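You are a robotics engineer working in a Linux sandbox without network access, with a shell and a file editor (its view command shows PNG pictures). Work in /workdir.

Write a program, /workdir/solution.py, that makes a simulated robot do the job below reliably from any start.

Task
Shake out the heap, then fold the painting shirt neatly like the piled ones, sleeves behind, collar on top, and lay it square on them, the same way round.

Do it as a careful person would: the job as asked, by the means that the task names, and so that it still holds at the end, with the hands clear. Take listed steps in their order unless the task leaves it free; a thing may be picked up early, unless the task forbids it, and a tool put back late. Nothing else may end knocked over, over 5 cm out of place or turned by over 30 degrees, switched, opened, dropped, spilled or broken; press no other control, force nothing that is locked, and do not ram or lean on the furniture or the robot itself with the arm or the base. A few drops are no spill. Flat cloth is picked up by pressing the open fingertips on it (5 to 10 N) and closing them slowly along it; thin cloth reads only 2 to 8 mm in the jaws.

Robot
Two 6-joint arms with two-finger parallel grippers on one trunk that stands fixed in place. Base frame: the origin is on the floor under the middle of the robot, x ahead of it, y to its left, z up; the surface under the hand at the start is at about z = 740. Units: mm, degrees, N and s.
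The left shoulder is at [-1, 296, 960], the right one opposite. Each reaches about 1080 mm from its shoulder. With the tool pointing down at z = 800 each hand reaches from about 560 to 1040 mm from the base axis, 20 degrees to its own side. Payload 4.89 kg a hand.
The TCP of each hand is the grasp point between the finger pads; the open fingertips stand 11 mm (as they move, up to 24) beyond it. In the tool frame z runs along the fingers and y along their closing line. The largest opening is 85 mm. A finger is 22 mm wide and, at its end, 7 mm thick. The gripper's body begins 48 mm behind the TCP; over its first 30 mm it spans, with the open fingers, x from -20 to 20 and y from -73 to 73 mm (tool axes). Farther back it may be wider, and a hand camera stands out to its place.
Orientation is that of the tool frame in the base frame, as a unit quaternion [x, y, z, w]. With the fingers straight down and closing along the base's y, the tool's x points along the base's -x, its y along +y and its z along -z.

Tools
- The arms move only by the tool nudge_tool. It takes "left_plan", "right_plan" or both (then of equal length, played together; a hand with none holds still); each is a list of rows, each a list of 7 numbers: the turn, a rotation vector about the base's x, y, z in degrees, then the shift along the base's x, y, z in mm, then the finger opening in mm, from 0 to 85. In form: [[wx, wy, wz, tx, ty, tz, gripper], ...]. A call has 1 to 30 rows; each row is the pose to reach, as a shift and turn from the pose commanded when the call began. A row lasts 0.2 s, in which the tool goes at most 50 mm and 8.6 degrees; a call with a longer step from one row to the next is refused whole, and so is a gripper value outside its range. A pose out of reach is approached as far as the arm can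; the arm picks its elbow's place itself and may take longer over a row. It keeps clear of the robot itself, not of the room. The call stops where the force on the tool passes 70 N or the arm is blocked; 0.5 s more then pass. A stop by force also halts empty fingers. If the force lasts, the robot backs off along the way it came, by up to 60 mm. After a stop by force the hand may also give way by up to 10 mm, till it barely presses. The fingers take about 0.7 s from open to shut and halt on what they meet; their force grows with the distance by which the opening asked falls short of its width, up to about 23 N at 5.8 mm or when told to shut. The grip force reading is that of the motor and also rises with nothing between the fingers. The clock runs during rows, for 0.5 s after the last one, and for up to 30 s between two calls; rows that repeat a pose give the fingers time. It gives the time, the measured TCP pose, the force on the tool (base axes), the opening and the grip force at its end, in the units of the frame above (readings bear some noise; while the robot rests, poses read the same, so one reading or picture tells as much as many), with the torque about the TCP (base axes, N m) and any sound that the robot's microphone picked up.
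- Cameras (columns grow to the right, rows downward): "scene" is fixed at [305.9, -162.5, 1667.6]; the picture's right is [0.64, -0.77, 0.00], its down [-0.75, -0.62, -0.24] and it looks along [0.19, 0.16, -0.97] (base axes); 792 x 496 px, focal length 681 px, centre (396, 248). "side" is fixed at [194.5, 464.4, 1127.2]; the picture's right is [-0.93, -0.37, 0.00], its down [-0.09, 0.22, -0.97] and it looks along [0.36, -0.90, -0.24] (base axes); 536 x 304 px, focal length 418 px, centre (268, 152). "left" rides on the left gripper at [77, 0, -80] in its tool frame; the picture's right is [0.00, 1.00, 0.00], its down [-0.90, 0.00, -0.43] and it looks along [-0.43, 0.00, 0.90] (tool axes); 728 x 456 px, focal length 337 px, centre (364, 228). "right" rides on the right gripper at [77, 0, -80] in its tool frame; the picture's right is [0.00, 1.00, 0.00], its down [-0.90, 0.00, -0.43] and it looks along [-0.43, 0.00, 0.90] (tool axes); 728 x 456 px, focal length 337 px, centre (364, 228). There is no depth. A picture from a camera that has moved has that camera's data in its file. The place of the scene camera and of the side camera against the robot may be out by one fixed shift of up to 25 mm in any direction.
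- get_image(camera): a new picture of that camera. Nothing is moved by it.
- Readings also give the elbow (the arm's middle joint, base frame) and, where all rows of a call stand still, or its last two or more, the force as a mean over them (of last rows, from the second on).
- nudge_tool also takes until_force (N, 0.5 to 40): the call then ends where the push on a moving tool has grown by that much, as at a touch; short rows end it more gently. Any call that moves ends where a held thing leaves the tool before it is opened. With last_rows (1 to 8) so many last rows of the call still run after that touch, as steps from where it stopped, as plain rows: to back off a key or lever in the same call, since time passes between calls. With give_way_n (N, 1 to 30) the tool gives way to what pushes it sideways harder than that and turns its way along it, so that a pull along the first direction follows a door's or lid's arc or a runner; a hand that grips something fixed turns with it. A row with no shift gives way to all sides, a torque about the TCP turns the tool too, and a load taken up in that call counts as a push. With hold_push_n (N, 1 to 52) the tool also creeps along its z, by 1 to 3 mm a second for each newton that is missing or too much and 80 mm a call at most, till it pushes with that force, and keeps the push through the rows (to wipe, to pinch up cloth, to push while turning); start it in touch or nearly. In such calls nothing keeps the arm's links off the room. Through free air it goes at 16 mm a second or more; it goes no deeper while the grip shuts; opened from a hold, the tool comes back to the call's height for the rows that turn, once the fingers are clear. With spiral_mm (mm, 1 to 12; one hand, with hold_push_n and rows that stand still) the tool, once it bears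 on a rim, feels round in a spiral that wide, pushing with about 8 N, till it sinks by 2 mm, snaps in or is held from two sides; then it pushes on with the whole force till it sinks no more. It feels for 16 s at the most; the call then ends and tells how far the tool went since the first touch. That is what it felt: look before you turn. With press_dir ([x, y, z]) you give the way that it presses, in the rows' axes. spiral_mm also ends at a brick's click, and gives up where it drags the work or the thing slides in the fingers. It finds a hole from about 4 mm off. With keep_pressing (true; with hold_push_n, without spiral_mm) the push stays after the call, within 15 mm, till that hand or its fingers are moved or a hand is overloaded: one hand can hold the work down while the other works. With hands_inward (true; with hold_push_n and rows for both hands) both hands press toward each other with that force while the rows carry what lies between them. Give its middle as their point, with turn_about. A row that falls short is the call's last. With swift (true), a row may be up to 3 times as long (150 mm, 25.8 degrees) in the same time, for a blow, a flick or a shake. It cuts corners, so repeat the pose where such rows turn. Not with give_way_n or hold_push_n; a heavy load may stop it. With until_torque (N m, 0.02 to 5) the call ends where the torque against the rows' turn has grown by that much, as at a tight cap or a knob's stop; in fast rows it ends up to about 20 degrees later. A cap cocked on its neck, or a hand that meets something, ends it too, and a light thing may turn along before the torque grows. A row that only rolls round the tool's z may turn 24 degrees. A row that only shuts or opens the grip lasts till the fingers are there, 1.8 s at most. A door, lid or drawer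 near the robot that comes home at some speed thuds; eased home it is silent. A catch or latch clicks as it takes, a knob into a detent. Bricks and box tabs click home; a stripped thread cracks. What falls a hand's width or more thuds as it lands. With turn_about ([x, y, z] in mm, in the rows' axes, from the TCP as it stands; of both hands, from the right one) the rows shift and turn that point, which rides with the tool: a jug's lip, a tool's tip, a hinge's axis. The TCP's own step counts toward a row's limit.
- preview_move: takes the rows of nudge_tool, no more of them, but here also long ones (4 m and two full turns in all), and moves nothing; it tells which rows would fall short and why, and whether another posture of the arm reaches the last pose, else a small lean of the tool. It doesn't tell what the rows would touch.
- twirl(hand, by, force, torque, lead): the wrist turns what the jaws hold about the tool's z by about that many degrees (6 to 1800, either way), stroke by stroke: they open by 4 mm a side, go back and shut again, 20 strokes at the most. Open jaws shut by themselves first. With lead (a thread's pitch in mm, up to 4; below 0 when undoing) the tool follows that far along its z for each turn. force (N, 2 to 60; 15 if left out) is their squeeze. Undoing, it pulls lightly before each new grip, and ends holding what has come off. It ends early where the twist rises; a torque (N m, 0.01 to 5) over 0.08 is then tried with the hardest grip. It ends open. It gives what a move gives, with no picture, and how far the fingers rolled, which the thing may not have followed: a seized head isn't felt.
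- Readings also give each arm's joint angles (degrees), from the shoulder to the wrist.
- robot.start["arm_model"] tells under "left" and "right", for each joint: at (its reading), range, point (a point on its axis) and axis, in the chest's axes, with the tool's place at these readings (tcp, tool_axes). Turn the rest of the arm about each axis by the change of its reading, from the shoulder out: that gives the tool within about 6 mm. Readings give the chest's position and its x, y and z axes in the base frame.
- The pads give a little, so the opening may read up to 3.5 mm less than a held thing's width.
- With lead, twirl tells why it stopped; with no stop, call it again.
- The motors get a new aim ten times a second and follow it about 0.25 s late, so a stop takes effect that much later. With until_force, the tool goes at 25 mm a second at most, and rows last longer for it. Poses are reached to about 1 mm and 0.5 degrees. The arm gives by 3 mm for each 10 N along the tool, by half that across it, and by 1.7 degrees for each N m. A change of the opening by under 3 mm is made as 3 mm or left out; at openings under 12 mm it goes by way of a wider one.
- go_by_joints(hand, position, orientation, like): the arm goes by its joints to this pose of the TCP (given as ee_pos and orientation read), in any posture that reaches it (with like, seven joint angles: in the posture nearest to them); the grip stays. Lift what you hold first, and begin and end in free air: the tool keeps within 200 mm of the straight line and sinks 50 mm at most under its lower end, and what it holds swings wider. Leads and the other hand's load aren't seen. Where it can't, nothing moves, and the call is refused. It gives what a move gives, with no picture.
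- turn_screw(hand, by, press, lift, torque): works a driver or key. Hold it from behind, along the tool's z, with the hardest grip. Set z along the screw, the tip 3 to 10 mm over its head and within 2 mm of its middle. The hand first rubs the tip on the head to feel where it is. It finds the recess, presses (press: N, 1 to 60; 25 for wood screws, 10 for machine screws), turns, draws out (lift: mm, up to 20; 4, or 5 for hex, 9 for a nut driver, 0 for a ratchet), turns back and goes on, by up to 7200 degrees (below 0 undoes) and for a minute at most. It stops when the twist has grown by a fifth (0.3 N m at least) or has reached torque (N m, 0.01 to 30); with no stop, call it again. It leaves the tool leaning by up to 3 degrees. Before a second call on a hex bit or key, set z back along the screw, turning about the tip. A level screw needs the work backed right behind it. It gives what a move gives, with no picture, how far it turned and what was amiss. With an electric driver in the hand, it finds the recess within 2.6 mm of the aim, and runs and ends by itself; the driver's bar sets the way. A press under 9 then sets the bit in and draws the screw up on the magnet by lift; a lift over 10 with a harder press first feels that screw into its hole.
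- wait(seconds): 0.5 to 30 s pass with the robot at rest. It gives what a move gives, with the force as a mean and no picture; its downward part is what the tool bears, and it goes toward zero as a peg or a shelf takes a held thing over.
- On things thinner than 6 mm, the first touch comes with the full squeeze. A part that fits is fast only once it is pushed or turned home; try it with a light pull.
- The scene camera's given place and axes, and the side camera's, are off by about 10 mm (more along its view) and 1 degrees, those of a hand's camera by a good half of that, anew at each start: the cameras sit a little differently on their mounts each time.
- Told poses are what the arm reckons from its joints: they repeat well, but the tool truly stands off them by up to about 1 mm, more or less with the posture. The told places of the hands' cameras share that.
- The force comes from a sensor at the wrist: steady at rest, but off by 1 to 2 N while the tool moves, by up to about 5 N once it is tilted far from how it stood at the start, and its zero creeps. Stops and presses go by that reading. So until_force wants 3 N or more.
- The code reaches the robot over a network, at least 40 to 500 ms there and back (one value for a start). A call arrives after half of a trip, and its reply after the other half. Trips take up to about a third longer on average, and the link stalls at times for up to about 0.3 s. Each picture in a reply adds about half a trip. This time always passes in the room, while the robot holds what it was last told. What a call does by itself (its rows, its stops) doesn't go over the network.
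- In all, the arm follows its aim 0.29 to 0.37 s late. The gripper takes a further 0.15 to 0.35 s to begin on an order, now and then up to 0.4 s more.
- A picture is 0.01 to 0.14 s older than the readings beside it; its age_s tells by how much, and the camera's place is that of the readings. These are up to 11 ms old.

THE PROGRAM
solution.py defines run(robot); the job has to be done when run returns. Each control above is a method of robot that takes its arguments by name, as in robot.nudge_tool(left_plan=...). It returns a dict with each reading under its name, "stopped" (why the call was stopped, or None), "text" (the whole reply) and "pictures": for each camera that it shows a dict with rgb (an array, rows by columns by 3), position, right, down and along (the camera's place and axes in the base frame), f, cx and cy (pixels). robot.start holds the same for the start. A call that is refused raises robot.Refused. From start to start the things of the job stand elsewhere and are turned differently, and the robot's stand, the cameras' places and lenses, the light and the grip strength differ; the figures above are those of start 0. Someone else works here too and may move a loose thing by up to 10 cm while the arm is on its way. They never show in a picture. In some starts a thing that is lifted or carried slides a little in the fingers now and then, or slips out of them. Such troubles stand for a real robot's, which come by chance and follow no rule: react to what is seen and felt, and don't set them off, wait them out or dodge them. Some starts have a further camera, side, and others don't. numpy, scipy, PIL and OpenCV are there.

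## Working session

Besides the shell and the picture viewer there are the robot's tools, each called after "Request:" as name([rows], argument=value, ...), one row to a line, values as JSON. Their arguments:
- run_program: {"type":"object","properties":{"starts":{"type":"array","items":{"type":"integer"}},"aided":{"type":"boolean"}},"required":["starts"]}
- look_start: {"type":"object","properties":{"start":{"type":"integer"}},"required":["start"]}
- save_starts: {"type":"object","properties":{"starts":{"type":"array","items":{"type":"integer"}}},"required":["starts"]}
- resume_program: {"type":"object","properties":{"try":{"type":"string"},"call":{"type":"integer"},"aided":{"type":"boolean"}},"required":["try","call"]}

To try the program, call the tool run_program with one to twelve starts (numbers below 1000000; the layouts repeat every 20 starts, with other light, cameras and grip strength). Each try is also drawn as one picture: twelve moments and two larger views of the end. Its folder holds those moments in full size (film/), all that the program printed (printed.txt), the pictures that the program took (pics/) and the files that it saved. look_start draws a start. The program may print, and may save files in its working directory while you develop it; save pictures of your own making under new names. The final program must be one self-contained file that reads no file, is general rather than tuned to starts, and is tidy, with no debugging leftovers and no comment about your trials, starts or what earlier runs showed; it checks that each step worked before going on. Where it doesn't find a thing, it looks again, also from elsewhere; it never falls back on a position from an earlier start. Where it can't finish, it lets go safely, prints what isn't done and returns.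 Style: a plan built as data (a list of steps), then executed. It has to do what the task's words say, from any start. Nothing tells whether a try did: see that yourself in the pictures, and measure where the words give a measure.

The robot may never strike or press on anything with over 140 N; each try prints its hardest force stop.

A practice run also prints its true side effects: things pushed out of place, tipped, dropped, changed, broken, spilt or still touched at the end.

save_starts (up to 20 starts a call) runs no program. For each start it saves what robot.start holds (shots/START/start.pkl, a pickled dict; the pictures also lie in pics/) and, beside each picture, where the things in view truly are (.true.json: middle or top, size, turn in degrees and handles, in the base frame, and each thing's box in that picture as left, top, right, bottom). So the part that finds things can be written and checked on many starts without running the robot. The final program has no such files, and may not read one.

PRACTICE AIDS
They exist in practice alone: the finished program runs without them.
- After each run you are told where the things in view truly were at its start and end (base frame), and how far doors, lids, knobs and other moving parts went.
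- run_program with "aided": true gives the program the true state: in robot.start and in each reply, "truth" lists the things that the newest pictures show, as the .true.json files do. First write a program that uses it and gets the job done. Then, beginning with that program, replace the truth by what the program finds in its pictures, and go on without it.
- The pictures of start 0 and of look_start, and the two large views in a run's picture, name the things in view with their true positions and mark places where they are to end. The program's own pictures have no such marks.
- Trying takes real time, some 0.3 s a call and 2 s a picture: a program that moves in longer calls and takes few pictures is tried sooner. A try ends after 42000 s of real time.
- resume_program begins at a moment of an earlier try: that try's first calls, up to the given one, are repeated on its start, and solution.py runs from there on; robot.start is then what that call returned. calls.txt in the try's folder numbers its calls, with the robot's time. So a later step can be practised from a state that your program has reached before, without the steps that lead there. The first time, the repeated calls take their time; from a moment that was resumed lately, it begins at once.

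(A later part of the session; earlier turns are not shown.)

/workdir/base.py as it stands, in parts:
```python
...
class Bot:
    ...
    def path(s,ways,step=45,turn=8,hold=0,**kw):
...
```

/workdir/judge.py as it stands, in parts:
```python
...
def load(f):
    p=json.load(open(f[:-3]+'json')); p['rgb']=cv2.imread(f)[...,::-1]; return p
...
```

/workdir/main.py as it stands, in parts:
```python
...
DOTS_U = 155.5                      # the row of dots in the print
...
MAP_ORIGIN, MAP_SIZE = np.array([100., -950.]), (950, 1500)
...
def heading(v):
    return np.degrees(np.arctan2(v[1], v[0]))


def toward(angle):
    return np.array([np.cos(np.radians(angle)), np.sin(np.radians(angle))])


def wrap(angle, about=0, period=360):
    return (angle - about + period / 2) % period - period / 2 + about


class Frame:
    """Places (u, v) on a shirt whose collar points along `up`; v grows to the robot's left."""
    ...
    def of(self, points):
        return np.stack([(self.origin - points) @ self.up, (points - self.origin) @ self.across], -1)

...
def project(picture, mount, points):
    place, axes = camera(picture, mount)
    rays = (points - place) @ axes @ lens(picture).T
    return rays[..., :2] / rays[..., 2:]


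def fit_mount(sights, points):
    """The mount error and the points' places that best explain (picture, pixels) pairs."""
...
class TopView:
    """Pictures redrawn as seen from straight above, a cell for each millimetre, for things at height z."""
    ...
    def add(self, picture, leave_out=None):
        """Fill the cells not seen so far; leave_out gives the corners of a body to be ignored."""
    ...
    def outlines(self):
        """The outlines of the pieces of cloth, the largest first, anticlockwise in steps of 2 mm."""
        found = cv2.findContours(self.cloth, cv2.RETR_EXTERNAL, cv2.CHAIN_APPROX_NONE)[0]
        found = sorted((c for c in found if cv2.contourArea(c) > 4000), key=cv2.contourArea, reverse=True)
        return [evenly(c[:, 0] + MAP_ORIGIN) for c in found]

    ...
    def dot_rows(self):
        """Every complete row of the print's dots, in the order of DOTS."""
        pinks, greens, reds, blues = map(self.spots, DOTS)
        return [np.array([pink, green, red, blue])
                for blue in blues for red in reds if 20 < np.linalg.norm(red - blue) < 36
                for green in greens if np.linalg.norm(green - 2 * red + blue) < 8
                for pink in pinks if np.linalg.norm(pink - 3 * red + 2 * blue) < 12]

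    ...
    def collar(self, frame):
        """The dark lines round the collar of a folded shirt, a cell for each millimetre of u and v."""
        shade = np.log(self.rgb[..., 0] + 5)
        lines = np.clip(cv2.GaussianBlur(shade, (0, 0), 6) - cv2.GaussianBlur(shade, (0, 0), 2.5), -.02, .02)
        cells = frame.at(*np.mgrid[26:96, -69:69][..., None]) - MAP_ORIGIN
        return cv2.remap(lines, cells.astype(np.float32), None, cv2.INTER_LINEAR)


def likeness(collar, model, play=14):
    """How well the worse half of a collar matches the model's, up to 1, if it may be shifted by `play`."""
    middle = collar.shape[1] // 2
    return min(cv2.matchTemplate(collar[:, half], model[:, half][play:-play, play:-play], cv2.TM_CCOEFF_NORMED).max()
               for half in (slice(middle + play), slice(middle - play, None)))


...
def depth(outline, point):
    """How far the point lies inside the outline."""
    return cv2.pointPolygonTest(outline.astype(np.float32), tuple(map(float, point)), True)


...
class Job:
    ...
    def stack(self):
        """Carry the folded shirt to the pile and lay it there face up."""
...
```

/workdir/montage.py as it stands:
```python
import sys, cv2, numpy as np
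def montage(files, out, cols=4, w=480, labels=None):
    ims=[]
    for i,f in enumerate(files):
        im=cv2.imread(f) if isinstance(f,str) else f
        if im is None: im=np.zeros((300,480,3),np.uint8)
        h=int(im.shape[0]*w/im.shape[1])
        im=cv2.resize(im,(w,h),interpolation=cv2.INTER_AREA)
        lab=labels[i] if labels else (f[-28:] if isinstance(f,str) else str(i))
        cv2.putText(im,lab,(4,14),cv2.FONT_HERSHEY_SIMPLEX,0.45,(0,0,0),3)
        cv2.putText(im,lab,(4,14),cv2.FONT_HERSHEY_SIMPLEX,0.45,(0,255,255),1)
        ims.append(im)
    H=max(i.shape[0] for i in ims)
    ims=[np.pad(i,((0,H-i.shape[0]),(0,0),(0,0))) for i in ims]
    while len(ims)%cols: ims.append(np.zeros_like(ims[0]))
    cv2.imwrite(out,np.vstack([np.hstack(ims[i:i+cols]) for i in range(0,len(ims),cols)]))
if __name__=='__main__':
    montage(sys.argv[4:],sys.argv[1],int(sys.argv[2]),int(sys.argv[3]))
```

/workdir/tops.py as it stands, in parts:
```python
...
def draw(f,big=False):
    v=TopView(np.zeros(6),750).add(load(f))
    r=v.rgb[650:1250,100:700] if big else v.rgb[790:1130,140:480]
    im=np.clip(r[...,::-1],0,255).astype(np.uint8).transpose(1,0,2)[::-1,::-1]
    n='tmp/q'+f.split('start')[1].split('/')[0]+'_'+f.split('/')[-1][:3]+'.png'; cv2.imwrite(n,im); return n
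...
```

Request:
run_program(starts=[3000,3021,3043,3064,3085,3106,3128,3150,3173,3196,3218,3235])

```text
start 3000: the program ran to its end; ended at 282 s after 182 calls; force stops 0; side effects: none; picture: runs/034_start3000/film.png
truly, at the start (base frame, mm): yellow painting shirt middle [467.0, -179.0, 772.0], its own corners (two of the hem, then the upper outer ends) [[546.0, -175.0, 741.0], [474.0, -183.0, 741.0], [418.0, -81.0, 741.0], [522.0, -256.0, 741.0]], the middle of its top edge [383.0, -157.0, 745.0], 20% lying open; folded painting shirt middle [446.0, -648.0, 771.0], turned -104.0 degrees; folded painting shirt middle [455.0, -648.0, 750.0], turned -107.0 degrees
truly, at the end (base frame, mm): yellow painting shirt middle [434.0, -637.0, 794.0], its own corners (two of the hem, then the upper outer ends) [[542.0, -623.0, 788.0], [516.0, -697.0, 792.0], [414.0, -673.0, 799.0], [451.0, -590.0, 790.0]], the middle of its top edge [537.0, -669.0, 783.0], 28% lying open; folded painting shirt middle [453.0, -645.0, 771.0], turned -105.0 degrees; folded painting shirt middle [461.0, -648.0, 750.0], turned -107.0 degrees

start 3021: the program ran to its end; ended at 326 s after 176 calls; force stops 0; side effects: none; picture: runs/034_start3021/film.png
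truly, at the start (base frame, mm): yellow painting shirt middle [417.0, -129.0, 772.0], its own corners (two of the hem, then the upper outer ends) [[496.0, -124.0, 741.0], [424.0, -133.0, 741.0], [368.0, -31.0, 741.0], [472.0, -206.0, 741.0]], the middle of its top edge [333.0, -107.0, 745.0], 20% lying open; folded painting shirt middle [409.0, -575.0, 771.0], turned -74.0 degrees; folded painting shirt middle [419.0, -563.0, 750.0], turned -77.0 degrees
truly, at the end (base frame, mm): yellow painting shirt middle [392.0, -568.0, 795.0], its own corners (two of the hem, then the upper outer ends) [[483.0, -505.0, 796.0], [494.0, -575.0, 794.0], [406.0, -620.0, 795.0], [378.0, -543.0, 798.0]], the middle of its top edge [496.0, -542.0, 788.0], 27% lying open; folded painting shirt middle [404.0, -571.0, 771.0], turned -75.0 degrees; folded painting shirt middle [414.0, -562.0, 750.0], turned -77.0 degrees

start 3043: the program ran to its end; ended at 295 s after 193 calls; force stops 0; side effects: none; picture: runs/034_start3043/film.png
truly, at the start (base frame, mm): yellow painting shirt middle [417.0, -129.0, 772.0], its own corners (two of the hem, then the upper outer ends) [[496.0, -124.0, 741.0], [424.0, -133.0, 741.0], [368.0, -31.0, 741.0], [472.0, -206.0, 741.0]], the middle of its top edge [333.0, -107.0, 745.0], 20% lying open; folded painting shirt middle [382.0, -560.0, 771.0], turned -75.0 degrees; folded painting shirt middle [392.0, -548.0, 750.0], turned -78.0 degrees
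truly, at the end (base frame, mm): yellow painting shirt middle [356.0, -566.0, 795.0], its own corners (two of the hem, then the upper outer ends) [[440.0, -493.0, 794.0], [447.0, -579.0, 791.0], [374.0, -604.0, 790.0], [328.0, -535.0, 797.0]], the middle of its top edge [456.0, -543.0, 796.0], 27% lying open; folded painting shirt middle [379.0, -564.0, 771.0], turned -75.0 degrees; folded painting shirt middle [389.0, -553.0, 750.0], turned -77.0 degrees

start 3064: the program ran to its end; ended at 285 s after 153 calls; force stops 0; side effects: none; picture: runs/034_start3064/film.png
truly, at the start (base frame, mm): yellow painting shirt middle [417.0, -129.0, 772.0], its own corners (two of the hem, then the upper outer ends) [[496.0, -124.0, 741.0], [424.0, -133.0, 741.0], [368.0, -31.0, 741.0], [472.0, -206.0, 741.0]], the middle of its top edge [333.0, -107.0, 745.0], 20% lying open; folded painting shirt middle [355.0, -460.0, 771.0], turned -85.0 degrees; folded painting shirt middle [367.0, -452.0, 750.0], turned -87.0 degrees
truly, at the end (base frame, mm): yellow painting shirt middle [340.0, -459.0, 796.0], its own corners (two of the hem, then the upper outer ends) [[424.0, -386.0, 794.0], [432.0, -523.0, 787.0], [360.0, -520.0, 803.0], [322.0, -420.0, 802.0]], the middle of its top edge [450.0, -440.0, 783.0], 28% lying open; folded painting shirt middle [355.0, -460.0, 771.0], turned -85.0 degrees; folded painting shirt middle [367.0, -452.0, 750.0], turned -87.0 degrees

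start 3085: the program ran to its end; ended at 261 s after 153 calls; force stops 0; side effects: none; picture: runs/034_start3085/film.png
truly, at the start (base frame, mm): yellow painting shirt middle [473.0, -211.0, 772.0], its own corners (two of the hem, then the upper outer ends) [[394.0, -215.0, 741.0], [466.0, -207.0, 741.0], [523.0, -309.0, 741.0], [418.0, -134.0, 741.0]], the middle of its top edge [557.0, -233.0, 745.0], 20% lying open; folded painting shirt middle [466.0, -688.0, 771.0], turned -114.0 degrees; folded painting shirt middle [475.0, -684.0, 750.0], turned -117.0 degrees
truly, at the end (base frame, mm): yellow painting shirt middle [467.0, -676.0, 795.0], its own corners (two of the hem, then the upper outer ends) [[572.0, -682.0, 791.0], [543.0, -749.0, 791.0], [446.0, -726.0, 790.0], [486.0, -660.0, 786.0]], the middle of its top edge [565.0, -719.0, 788.0], 27% lying open; folded painting shirt middle [477.0, -685.0, 771.0], turned -111.0 degrees; folded painting shirt middle [484.0, -684.0, 750.0], turned -112.0 degrees

start 3106: the program ran to its end; ended at 1245 s after 647 calls; force stops 0; side effects: none; picture: runs/034_start3106/film.png
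truly, at the start (base frame, mm): yellow painting shirt middle [417.0, -129.0, 772.0], its own corners (two of the hem, then the upper outer ends) [[496.0, -124.0, 741.0], [424.0, -133.0, 741.0], [368.0, -31.0, 741.0], [472.0, -206.0, 741.0]], the middle of its top edge [333.0, -107.0, 745.0], 20% lying open; folded painting shirt middle [372.0, -481.0, 771.0], turned -102.0 degrees; folded painting shirt middle [382.0, -483.0, 750.0], turned -104.0 degrees
truly, at the end (base frame, mm): yellow painting shirt middle [358.0, -468.0, 795.0], its own corners (two of the hem, then the upper outer ends) [[460.0, -454.0, 792.0], [433.0, -535.0, 800.0], [356.0, -504.0, 790.0], [365.0, -427.0, 790.0]], the middle of its top edge [460.0, -494.0, 795.0], 26% lying open; folded painting shirt middle [373.0, -476.0, 771.0], turned -101.0 degrees

start 3128: the program ran to its end; ended at 251 s after 153 calls; force stops 0; side effects: none; picture: runs/034_start3128/film.png
truly, at the start (base frame, mm): yellow painting shirt middle [417.0, -129.0, 772.0], its own corners (two of the hem, then the upper outer ends) [[496.0, -124.0, 741.0], [424.0, -133.0, 741.0], [368.0, -31.0, 741.0], [472.0, -206.0, 741.0]], the middle of its top edge [333.0, -107.0, 745.0], 20% lying open; folded painting shirt middle [394.0, -504.0, 771.0], turned -80.0 degrees; folded painting shirt middle [405.0, -492.0, 750.0], turned -83.0 degrees
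truly, at the end (base frame, mm): yellow painting shirt middle [380.0, -507.0, 795.0], its own corners (two of the hem, then the upper outer ends) [[468.0, -439.0, 791.0], [486.0, -523.0, 796.0], [386.0, -549.0, 790.0], [367.0, -467.0, 790.0]], the middle of its top edge [477.0, -489.0, 788.0], 26% lying open; folded painting shirt middle [399.0, -503.0, 771.0], turned -80.0 degrees; folded painting shirt middle [410.0, -491.0, 750.0], turned -82.0 degrees

start 3150: the program ran to its end; ended at 458 s after 269 calls; force stops 0; side effects: none; picture: runs/034_start3150/film.png
truly, at the start (base frame, mm): yellow painting shirt middle [423.0, -111.0, 772.0], its own corners (two of the hem, then the upper outer ends) [[344.0, -115.0, 741.0], [416.0, -107.0, 741.0], [472.0, -209.0, 741.0], [368.0, -34.0, 741.0]], the middle of its top edge [507.0, -133.0, 745.0], 20% lying open; folded painting shirt middle [385.0, -490.0, 771.0], turned -105.0 degrees; folded painting shirt middle [394.0, -490.0, 750.0], turned -108.0 degrees
truly, at the end (base frame, mm): yellow painting shirt middle [368.0, -481.0, 794.0], its own corners (two of the hem, then the upper outer ends) [[470.0, -458.0, 792.0], [462.0, -536.0, 791.0], [378.0, -545.0, 791.0], [373.0, -484.0, 793.0]], the middle of its top edge [475.0, -502.0, 790.0], 28% lying open; folded painting shirt middle [386.0, -488.0, 771.0], turned -102.0 degrees; folded painting shirt middle [394.0, -493.0, 750.0], turned -103.0 degrees

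start 3173: the program ran to its end; ended at 236 s after 121 calls; force stops 0; side effects: none; picture: runs/034_start3173/film.png
truly, at the start (base frame, mm): yellow painting shirt middle [423.0, -111.0, 772.0], its own corners (two of the hem, then the upper outer ends) [[344.0, -115.0, 741.0], [416.0, -107.0, 741.0], [472.0, -209.0, 741.0], [368.0, -34.0, 741.0]], the middle of its top edge [507.0, -133.0, 745.0], 20% lying open; folded painting shirt middle [356.0, -521.0, 771.0], turned -69.0 degrees; folded painting shirt middle [364.0, -512.0, 750.0], turned -72.0 degrees
truly, at the end (base frame, mm): yellow painting shirt middle [342.0, -519.0, 794.0], its own corners (two of the hem, then the upper outer ends) [[422.0, -439.0, 796.0], [453.0, -524.0, 789.0], [363.0, -564.0, 791.0], [331.0, -485.0, 790.0]], the middle of its top edge [444.0, -478.0, 786.0], 29% lying open; folded painting shirt middle [357.0, -520.0, 771.0], turned -70.0 degrees; folded painting shirt middle [365.0, -511.0, 750.0], turned -72.0 degrees

start 3196: the program ran to its end; ended at 297 s after 182 calls; force stops 0; side effects: none; picture: runs/034_start3196/film.png
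truly, at the start (base frame, mm): yellow painting shirt middle [417.0, -129.0, 772.0], its own corners (two of the hem, then the upper outer ends) [[496.0, -124.0, 741.0], [424.0, -133.0, 741.0], [368.0, -31.0, 741.0], [472.0, -206.0, 741.0]], the middle of its top edge [333.0, -107.0, 745.0], 20% lying open; folded painting shirt middle [416.0, -636.0, 771.0], turned -98.0 degrees; folded painting shirt middle [426.0, -640.0, 750.0], turned -101.0 degrees
truly, at the end (base frame, mm): yellow painting shirt middle [413.0, -632.0, 794.0], its own corners (two of the hem, then the upper outer ends) [[523.0, -602.0, 791.0], [507.0, -697.0, 796.0], [402.0, -689.0, 790.0], [403.0, -591.0, 790.0]], the middle of its top edge [514.0, -647.0, 789.0], 28% lying open; folded painting shirt middle [422.0, -635.0, 771.0], turned -99.0 degrees; folded painting shirt middle [431.0, -641.0, 750.0], turned -100.0 degrees

start 3218: the program ran to its end; ended at 343 s after 188 calls; force stops 0; side effects: none; picture: runs/034_start3218/film.png
truly, at the start (base frame, mm): yellow painting shirt middle [417.0, -229.0, 772.0], its own corners (two of the hem, then the upper outer ends) [[496.0, -224.0, 741.0], [424.0, -233.0, 741.0], [368.0, -131.0, 741.0], [472.0, -306.0, 741.0]], the middle of its top edge [333.0, -207.0, 745.0], 20% lying open; folded painting shirt middle [400.0, -629.0, 771.0], turned -80.0 degrees; folded painting shirt middle [411.0, -617.0, 750.0], turned -82.0 degrees
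truly, at the end (base frame, mm): yellow painting shirt middle [390.0, -632.0, 795.0], its own corners (two of the hem, then the upper outer ends) [[477.0, -566.0, 795.0], [497.0, -640.0, 793.0], [407.0, -665.0, 791.0], [365.0, -589.0, 791.0]], the middle of its top edge [491.0, -614.0, 788.0], 27% lying open; folded painting shirt middle [399.0, -625.0, 771.0], turned -81.0 degrees; folded painting shirt middle [409.0, -616.0, 750.0], turned -82.0 degrees

start 3235: the program ran to its end; ended at 269 s after 152 calls; force stops 0; side effects: none; picture: runs/034_start3235/film.png
truly, at the start (base frame, mm): yellow painting shirt middle [417.0, -129.0, 772.0], its own corners (two of the hem, then the upper outer ends) [[496.0, -124.0, 741.0], [424.0, -133.0, 741.0], [368.0, -31.0, 741.0], [472.0, -206.0, 741.0]], the middle of its top edge [333.0, -107.0, 745.0], 20% lying open; folded painting shirt middle [408.0, -458.0, 771.0], turned -80.0 degrees; folded painting shirt middle [419.0, -446.0, 750.0], turned -82.0 degrees
truly, at the end (base frame, mm): yellow painting shirt middle [400.0, -457.0, 794.0], its own corners (two of the hem, then the upper outer ends) [[489.0, -398.0, 791.0], [511.0, -480.0, 792.0], [417.0, -491.0, 787.0], [379.0, -420.0, 796.0]], the middle of its top edge [502.0, -438.0, 789.0], 29% lying open; folded painting shirt middle [412.0, -456.0, 771.0], turned -80.0 degrees; folded painting shirt middle [423.0, -444.0, 750.0], turned -83.0 degrees
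```

```bash
cd /workdir && python3 judge.py 034; for d in runs/034_*; do n=${d##*start}; mkdir -p keep/034_$n; cp $d/pics/*_right.* $d/calls.txt keep/034_$n/; done; ls keep | head -40; df -h . | tail -1
```

```text
034_start3000 dots -0 +0 turn -2.3 u 6..229 v -92..97 size 224x189 collar 0.86 printed: ''
034_start3021 dots -3 +6 turn -2.2 u 8..223 v -87..98 size 215x185 collar 0.74 printed: ''
034_start3043 dots +9 +2 turn +1.4 u 9..230 v -94..99 size 221x193 collar 0.71 printed: ''
034_start3064 dots -4 +2 turn +2.9 u 8..231 v -100..98 size 222x198 collar 0.68 printed: ''
034_start3085 dots -2 +10 turn -2.1 u 8..225 v -92..97 size 217x189 collar 0.74 printed: ''
034_start3106 dots -4 +1 turn -0.3 u 7..223 v -91..94 size 216x185 collar 0.72 printed: ''
034_start3128 dots +4 -5 turn +2.0 u 7..226 v -98..93 size 219x191 collar 0.75 printed: ''
034_start3150 dots +3 -2 turn +3.3 u 9..230 v -99..101 size 221x200 collar 0.57 printed: ''
034_start3173 dots +1 +9 turn -1.0 u 8..226 v -91..99 size 218x190 collar 0.82 printed: ''
034_start3196 dots -5 +2 turn +0.7 u 7..218 v -99..98 size 211x197 collar 0.72 printed: ''
034_start3218 dots -6 -14 turn +7.5 u 10..225 v -108..97 size 215x205 collar 0.54 printed: ''
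034_start3235 dots -1 -4 turn +3.8 u 7..222 v -102..98 size 215x199 collar 0.52 printed: ''
032_start1000
032_start1021
032_start1042
032_start1063
032_start1084
032_start1105
032_start1126
032_start1147
032_start1168
032_start1189
032_start1210
032_start1231
033_start2012
033_start2033
033_start2054
033_start2075
033_start2096
033_start2117
033_start2138
033_start2159
033_start2169
033_start2187
033_start2202
033_start2231
034_3000
034_3021
034_3043
034_3064
034_3085
034_3106
034_3128
034_3150
034_3173
034_3196
034_3218
034_3235
/dev/vda        252G  3.7G   78G   5% /
```

View /workdir/tmp/m.png

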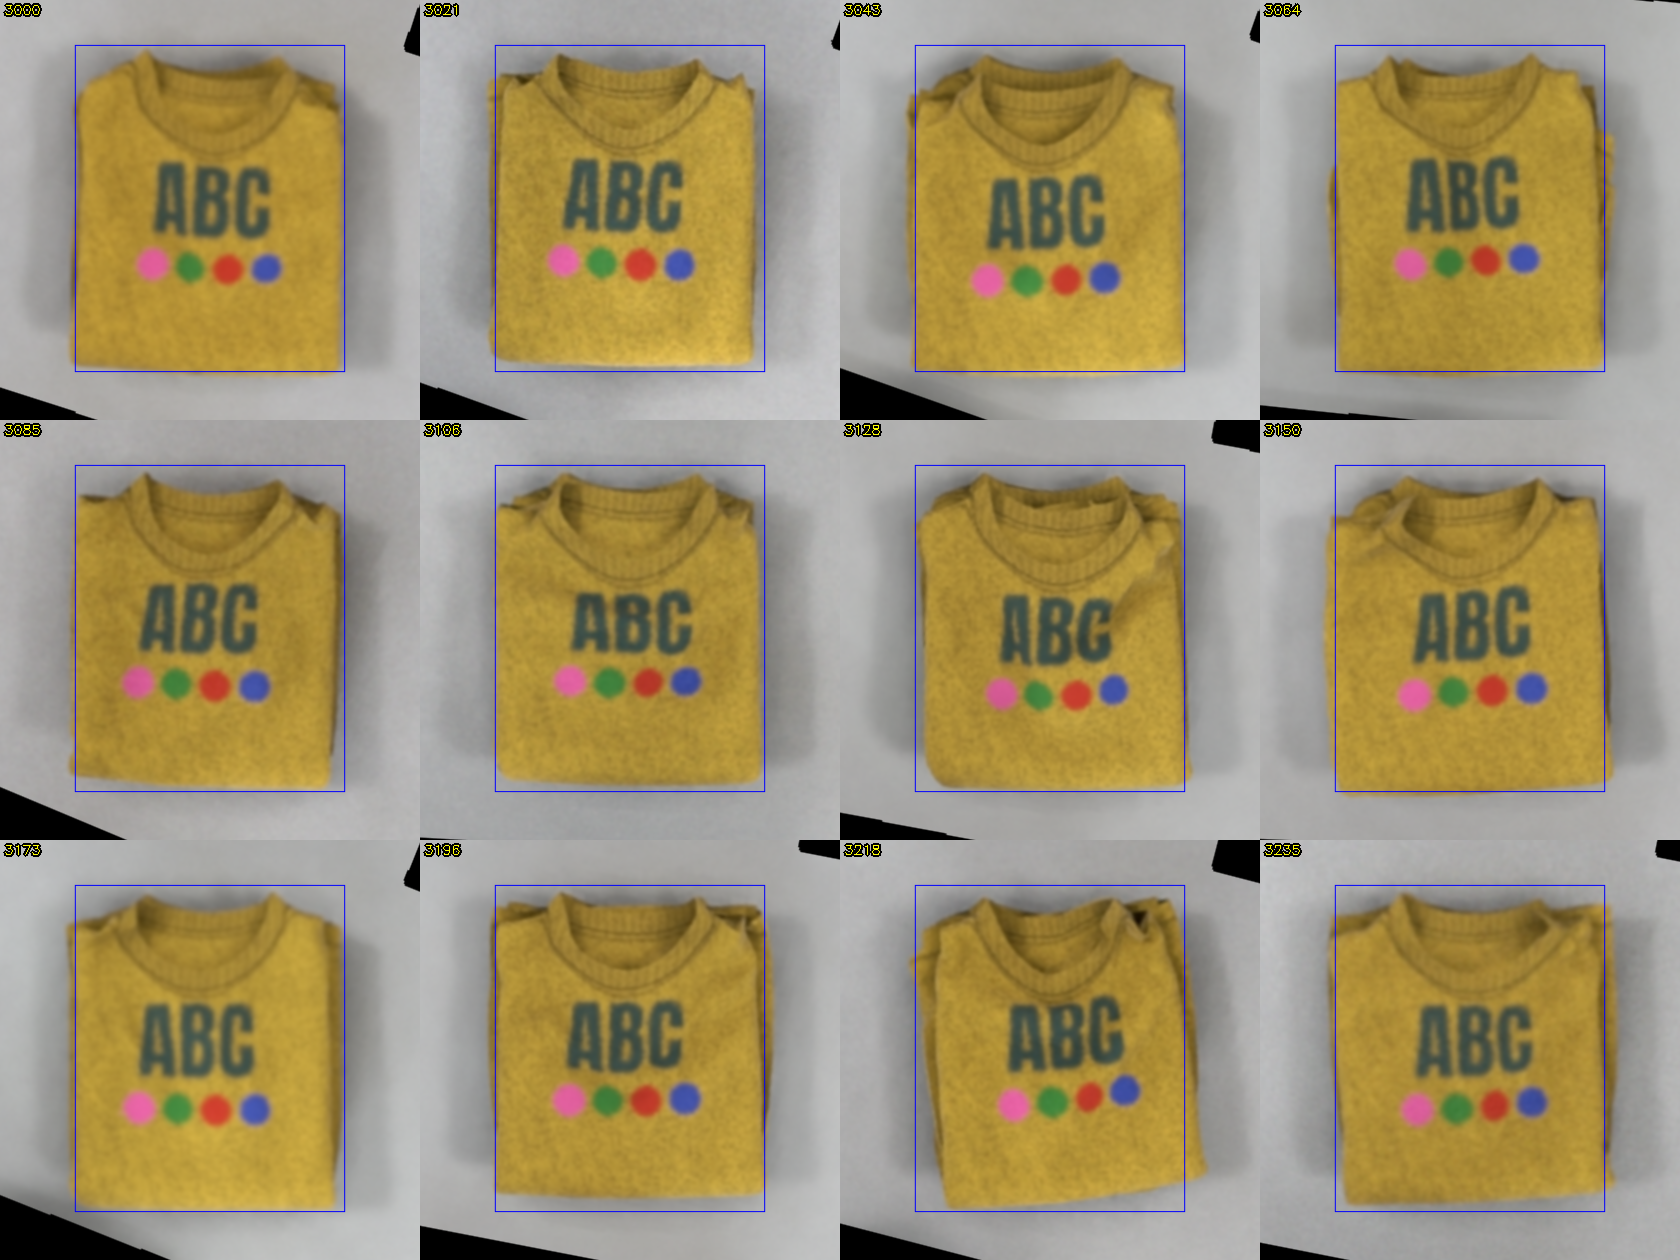

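```bash
cd /workdir && cat tops.py; cat montage.py; grep -v "stopped: None" runs/034_start3106/calls.txt | head -5; cut -c1-150 runs/034_start3106/calls.txt | sed -n 1,12p; ls keep/034_3106/*.png | wc -l
```

```text
import sys
from judge import *
def tops(d):
    out=[]
    for f in sorted(glob.glob(d+'/pics/*_right.png'))[8:]:
        p=json.load(open(f[:-3]+'json'))
        if p['position'][2]>1260 and abs(p['position'][0]-325)<4: out.append(f)
    return out
def draw(f,big=False):
    v=TopView(np.zeros(6),750).add(load(f))
    r=v.rgb[650:1250,100:700] if big else v.rgb[790:1130,140:480]
    im=np.clip(r[...,::-1],0,255).astype(np.uint8).transpose(1,0,2)[::-1,::-1]
    n='tmp/q'+f.split('start')[1].split('/')[0]+'_'+f.split('/')[-1][:3]+'.png'; cv2.imwrite(n,im); return n
if __name__=='__main__':
    out=[]
    for a in sys.argv[1:]:
        n,k=a.split(':'); out+=[draw(f) for f in tops(glob.glob(f'keep/*_start{n}')[0])[-int(k):]]
    montage(out,'tmp/m.png',5,340,[o[5:-4] for o in out])
import sys, cv2, numpy as np
def montage(files, out, cols=4, w=480, labels=None):
    ims=[]
    for i,f in enumerate(files):
        im=cv2.imread(f) if isinstance(f,str) else f
        if im is None: im=np.zeros((300,480,3),np.uint8)
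        h=int(im.shape[0]*w/im.shape[1])
        im=cv2.resize(im,(w,h),interpolation=cv2.INTER_AREA)
        lab=labels[i] if labels else (f[-28:] if isinstance(f,str) else str(i))
        cv2.putText(im,lab,(4,14),cv2.FONT_HERSHEY_SIMPLEX,0.45,(0,0,0),3)
        cv2.putText(im,lab,(4,14),cv2.FONT_HERSHEY_SIMPLEX,0.45,(0,255,255),1)
        ims.append(im)
    H=max(i.shape[0] for i in ims)
    ims=[np.pad(i,((0,H-i.shape[0]),(0,0),(0,0))) for i in ims]
    while len(ims)%cols: ims.append(np.zeros_like(ims[0]))
    cv2.imwrite(out,np.vstack([np.hstack(ims[i:i+cols]) for i in range(0,len(ims),cols)]))
if __name__=='__main__':
    montage(sys.argv[4:],sys.argv[1],int(sys.argv[2]),int(sys.argv[3]))
1 2.0 s nudge_tool
2 3.4 s nudge_tool
3 3.5 s get_image
4 4.0 s preview_move
5 5.6 s nudge_tool
1 2.0 s nudge_tool
2 3.4 s nudge_tool
3 3.5 s get_image
4 4.0 s preview_move
5 5.6 s nudge_tool
6 5.7 s get_image
7 6.1 s preview_move
8 7.9 s nudge_tool
9 8.1 s get_image
10 8.4 s preview_move
11 10.0 s nudge_tool
12 10.2 s get_image
82
```

View /workdir/runs/034_start3106/film.png

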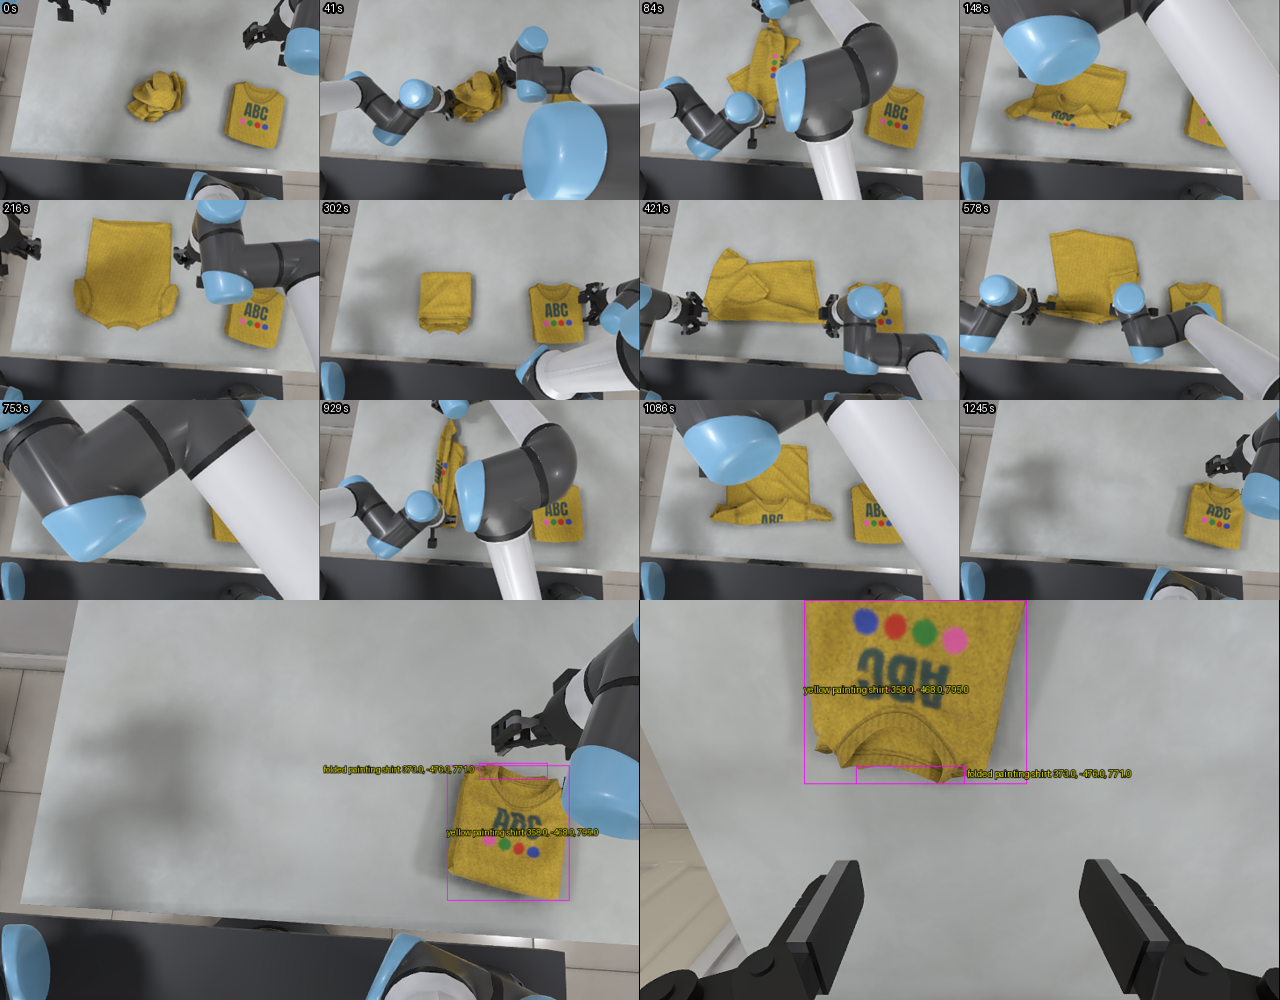

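```bash
cd /workdir && for d in keep/034_*; do n=${d##*_}; [ -d keep/034_start$n ] || { mkdir -p keep/034_start$n; mv $d keep/034_start$n/pics; mv keep/034_start$n/pics/calls.txt keep/034_start$n/; }; done 2>/dev/null; cat > seq.py <<'EOF'
import sys
from tops import *
d=glob.glob(f'keep/*_start{sys.argv[1]}')[0]
fs=sorted(glob.glob(d+'/pics/*_right.png'),key=lambda f:int(os.path.basename(f).split('_')[0]))[1:]
calls=[l.split() for l in open(d+'/calls.txt') if l[0].isdigit()]
times=dict(zip(fs,[(c[0],float(c[1])) for c in calls if c[3]=='get_image']))
out=[];lab=[]
for f in fs[8:]:
    p=json.load(open(f[:-3]+'json'))
    if p['position'][2]>1260 and abs(p['position'][0]-325)<4: out.append(draw(f,True))
    elif p['position'][2]<1260: out.append(f)
    else: continue
    lab.append(f"{os.path.basename(f)[:3]} c{times[f][0]} {times[f][1]:.0f}s")
montage(out,'tmp/m.png',8,240,lab)
EOF
python3 seq.py 3106
```

```text
(no output)
```

View /workdir/tmp/m.png

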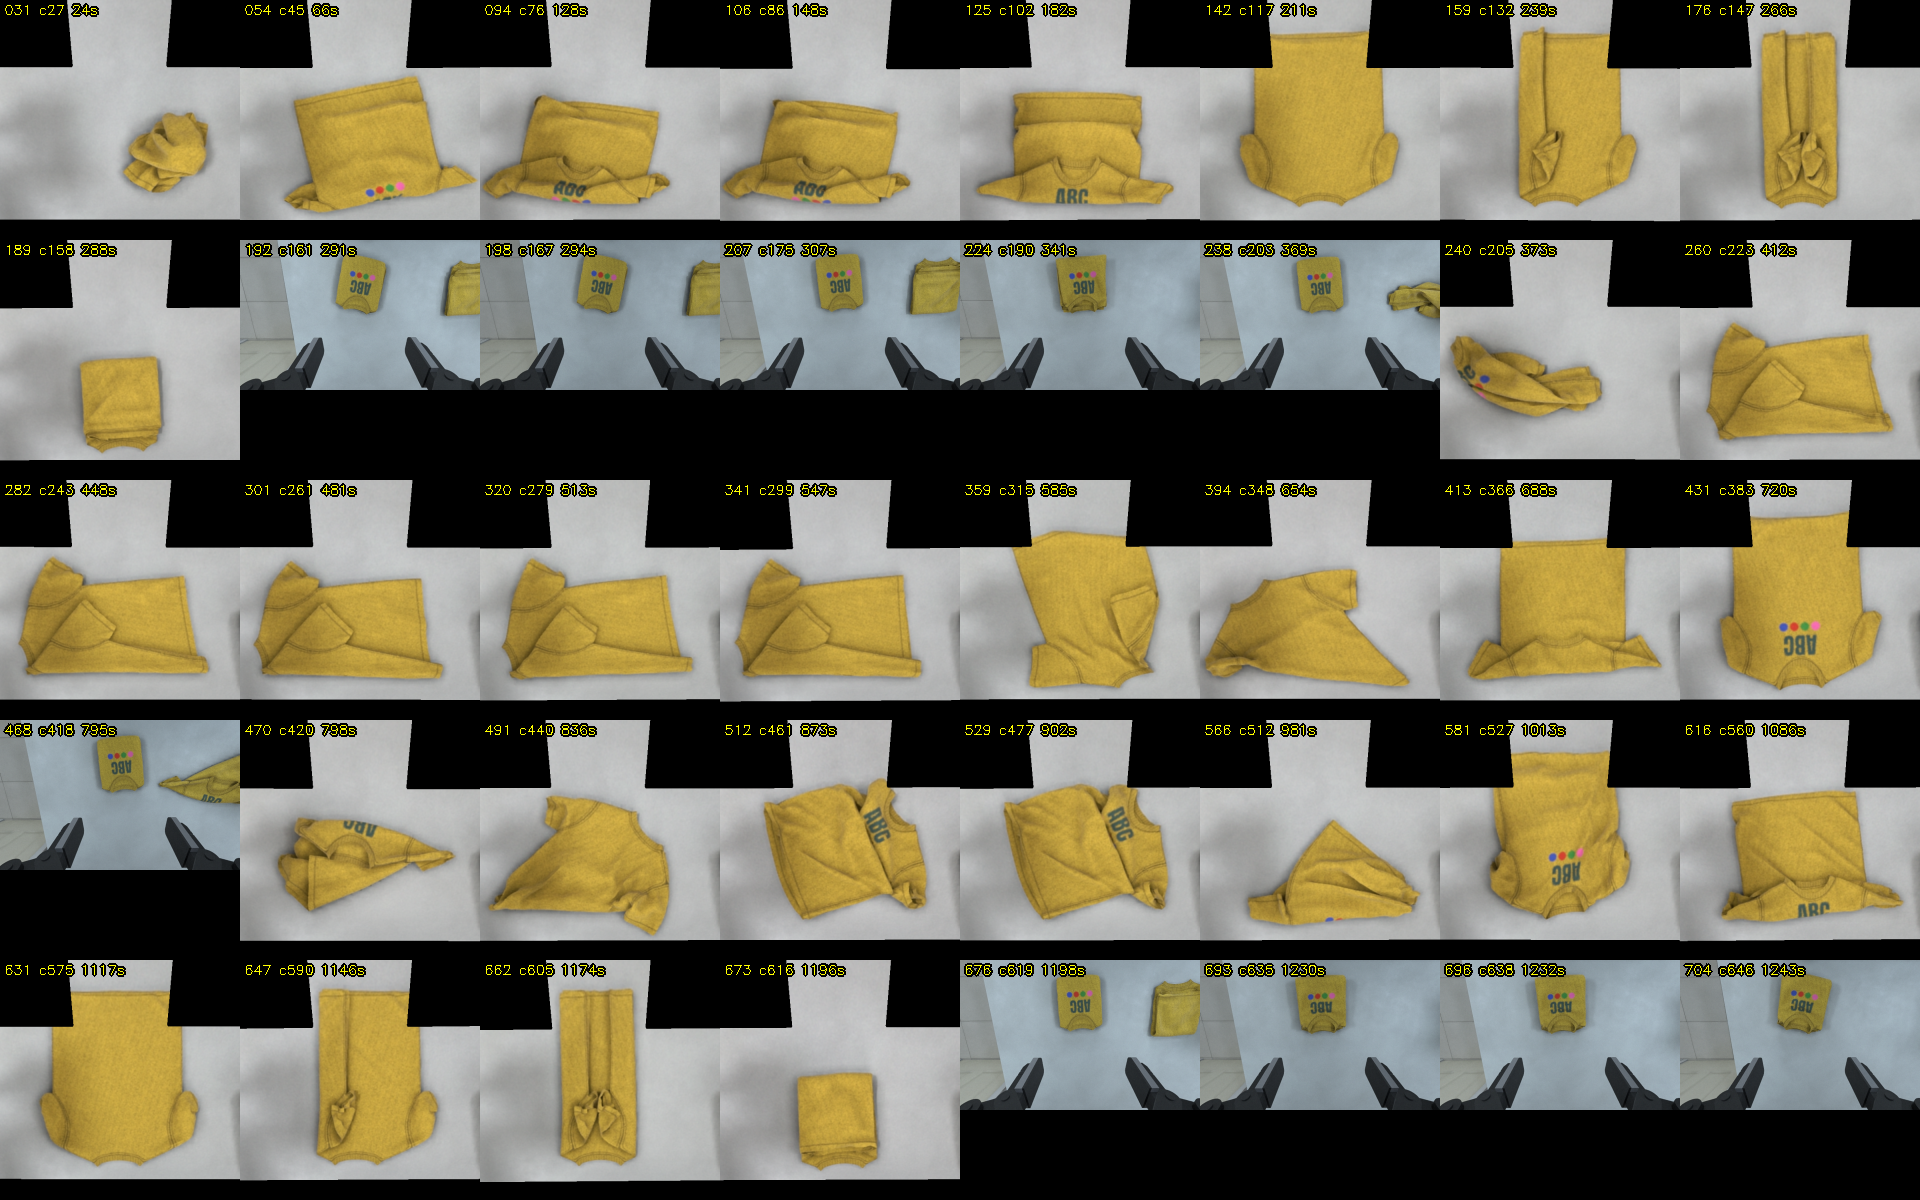

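```bash
cd /workdir && python3 seq.py 3150 && cp tmp/m.png tmp/m1.png && python3 seq.py 3218 && python3 - <<'EOF'
import cv2,numpy as np
a=cv2.imread('tmp/m1.png'); b=cv2.imread('tmp/m.png')
c=cv2.imread('keep/034_start3106/pics/224_right.png')[20:250,260:490]; c=cv2.resize(c,(480,480),interpolation=cv2.INTER_CUBIC)
c=np.pad(c,((0,0),(0,a.shape[1]-480),(0,0)))
cv2.imwrite('tmp/m.png',np.vstack([a,b,c]))
EOF
```

```text
(no output)
```

View /workdir/tmp/m.png

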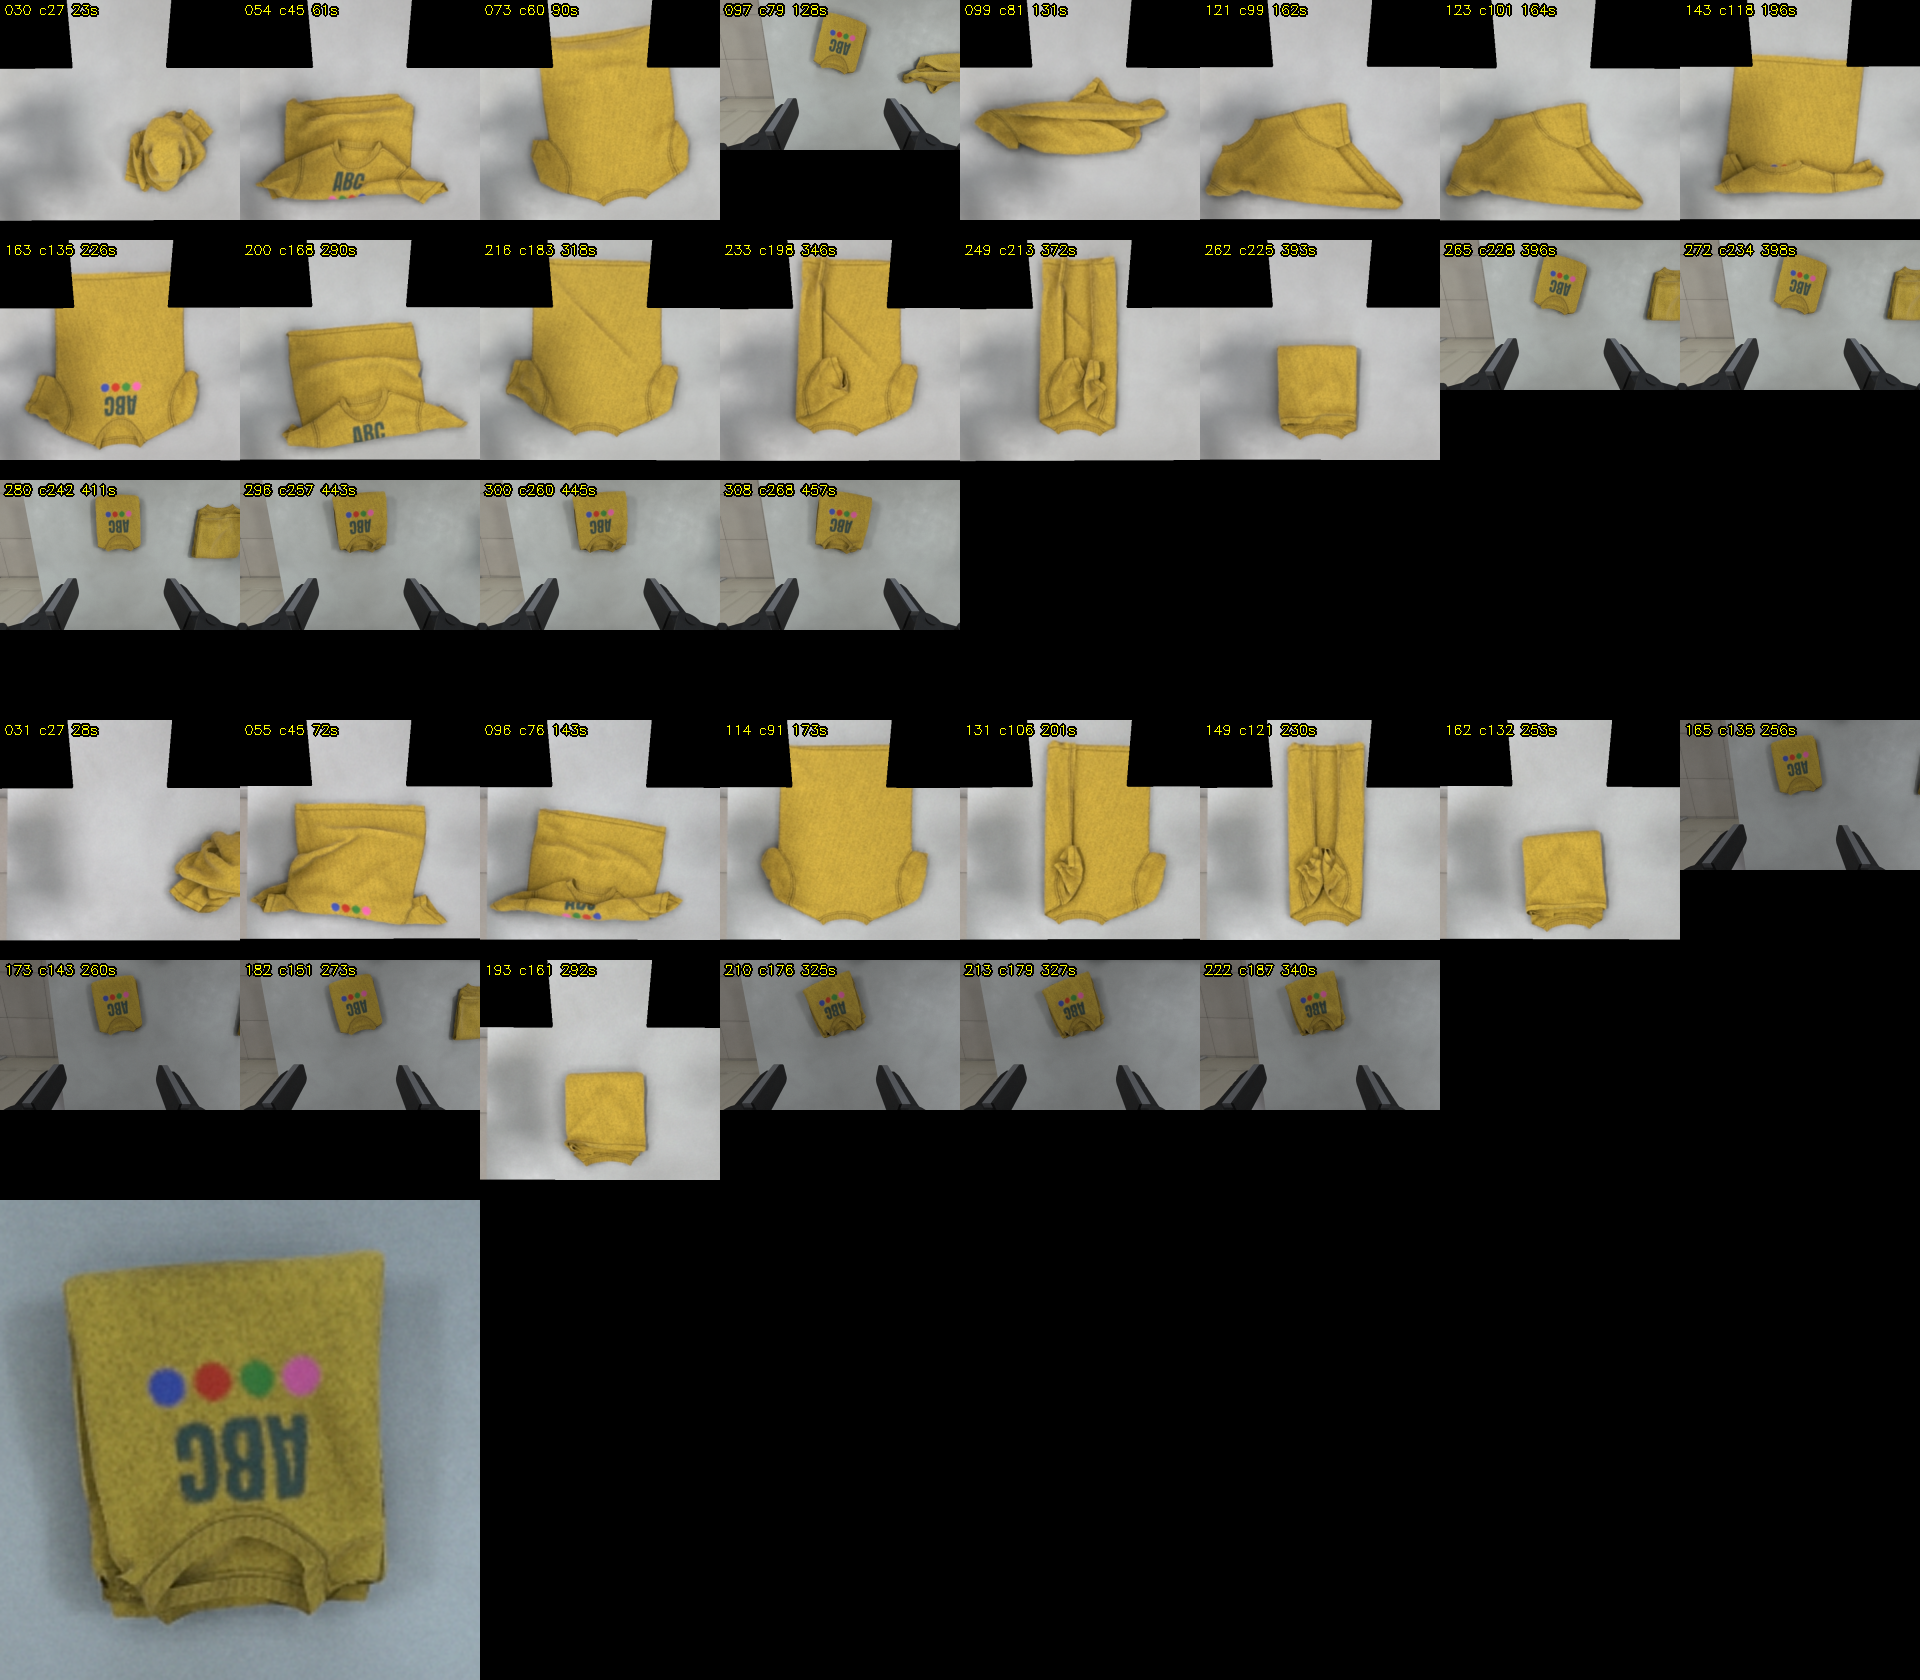

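```bash
cd /workdir && cat > t_rej.py <<'EOF'
import sys
from judge import *
d=glob.glob(f'keep/*_start{sys.argv[1]}')[0]
fs=sorted(glob.glob(d+'/pics/*_right.png'),key=lambda f:int(os.path.basename(f).split('_')[0]))[1:]
m0=np.zeros(6); sights=[]; first=None
for f in fs[:8]:
    p=load(f)
    if p['position'][2]>1260: continue
    rows=TopView(m0,777).add(p).dot_rows()
    if rows:
        dots=np.c_[min(rows,key=lambda r:r[0,1]),[777]*4]; first=dots if first is None else first
        sights.append((p,project(p,m0,dots)))
mount,dots,err=fit_mount(sights,first); top=dots[:,2].mean()
a,b=[load(f'{d}/pics/{n}_right.png') for n in sys.argv[2:4]]
r=TopView(mount,top).add(a).dot_rows()[0]; up=toward(heading(r[3]-r[0])+90); fr=Frame(r.mean(0)+up*DOTS_U,up)
v=TopView(mount,top+22).add(b); r=v.dot_rows()[0]
U,V=fr.of(max(v.outlines(),key=lambda o:depth(o,r.mean(0)))).T
print(top,fr.of(r.mean(0))-(DOTS_U,0),wrap(heading(r[3]-r[0])+90-heading(fr.up)),U.min(),U.max(),V.min(),V.max(),np.ptp(U[(abs(V)<70)&(U>115)]),likeness(v.collar(fr),TopView(mount,top).add(a).collar(fr)))
grid=np.stack(np.meshgrid(np.arange(-60,290,.5),np.arange(175,-175,-.5),indexing='ij'),-1)
xy=(fr.origin-fr.up*grid[...,:1]+fr.across*grid[...,1:]-MAP_ORIGIN).astype(np.float32)
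im=np.clip(cv2.remap(v.rgb,xy[...,0],xy[...,1],cv2.INTER_LINEAR)[...,::-1],0,255).astype(np.uint8).copy()
cv2.rectangle(im,(161,120),(539,578),(255,0,0),1); cv2.imwrite('tmp/m.png',im)
EOF
python3 t_rej.py 3106 207 224
```

```text
774.9414184992676 [-1.94793139  9.12414909] -1.1447707402893172 8.36436795946432 219.51921891055144 -91.02194340755845 99.16559533571044 5.240699982838521 0.34256718
```

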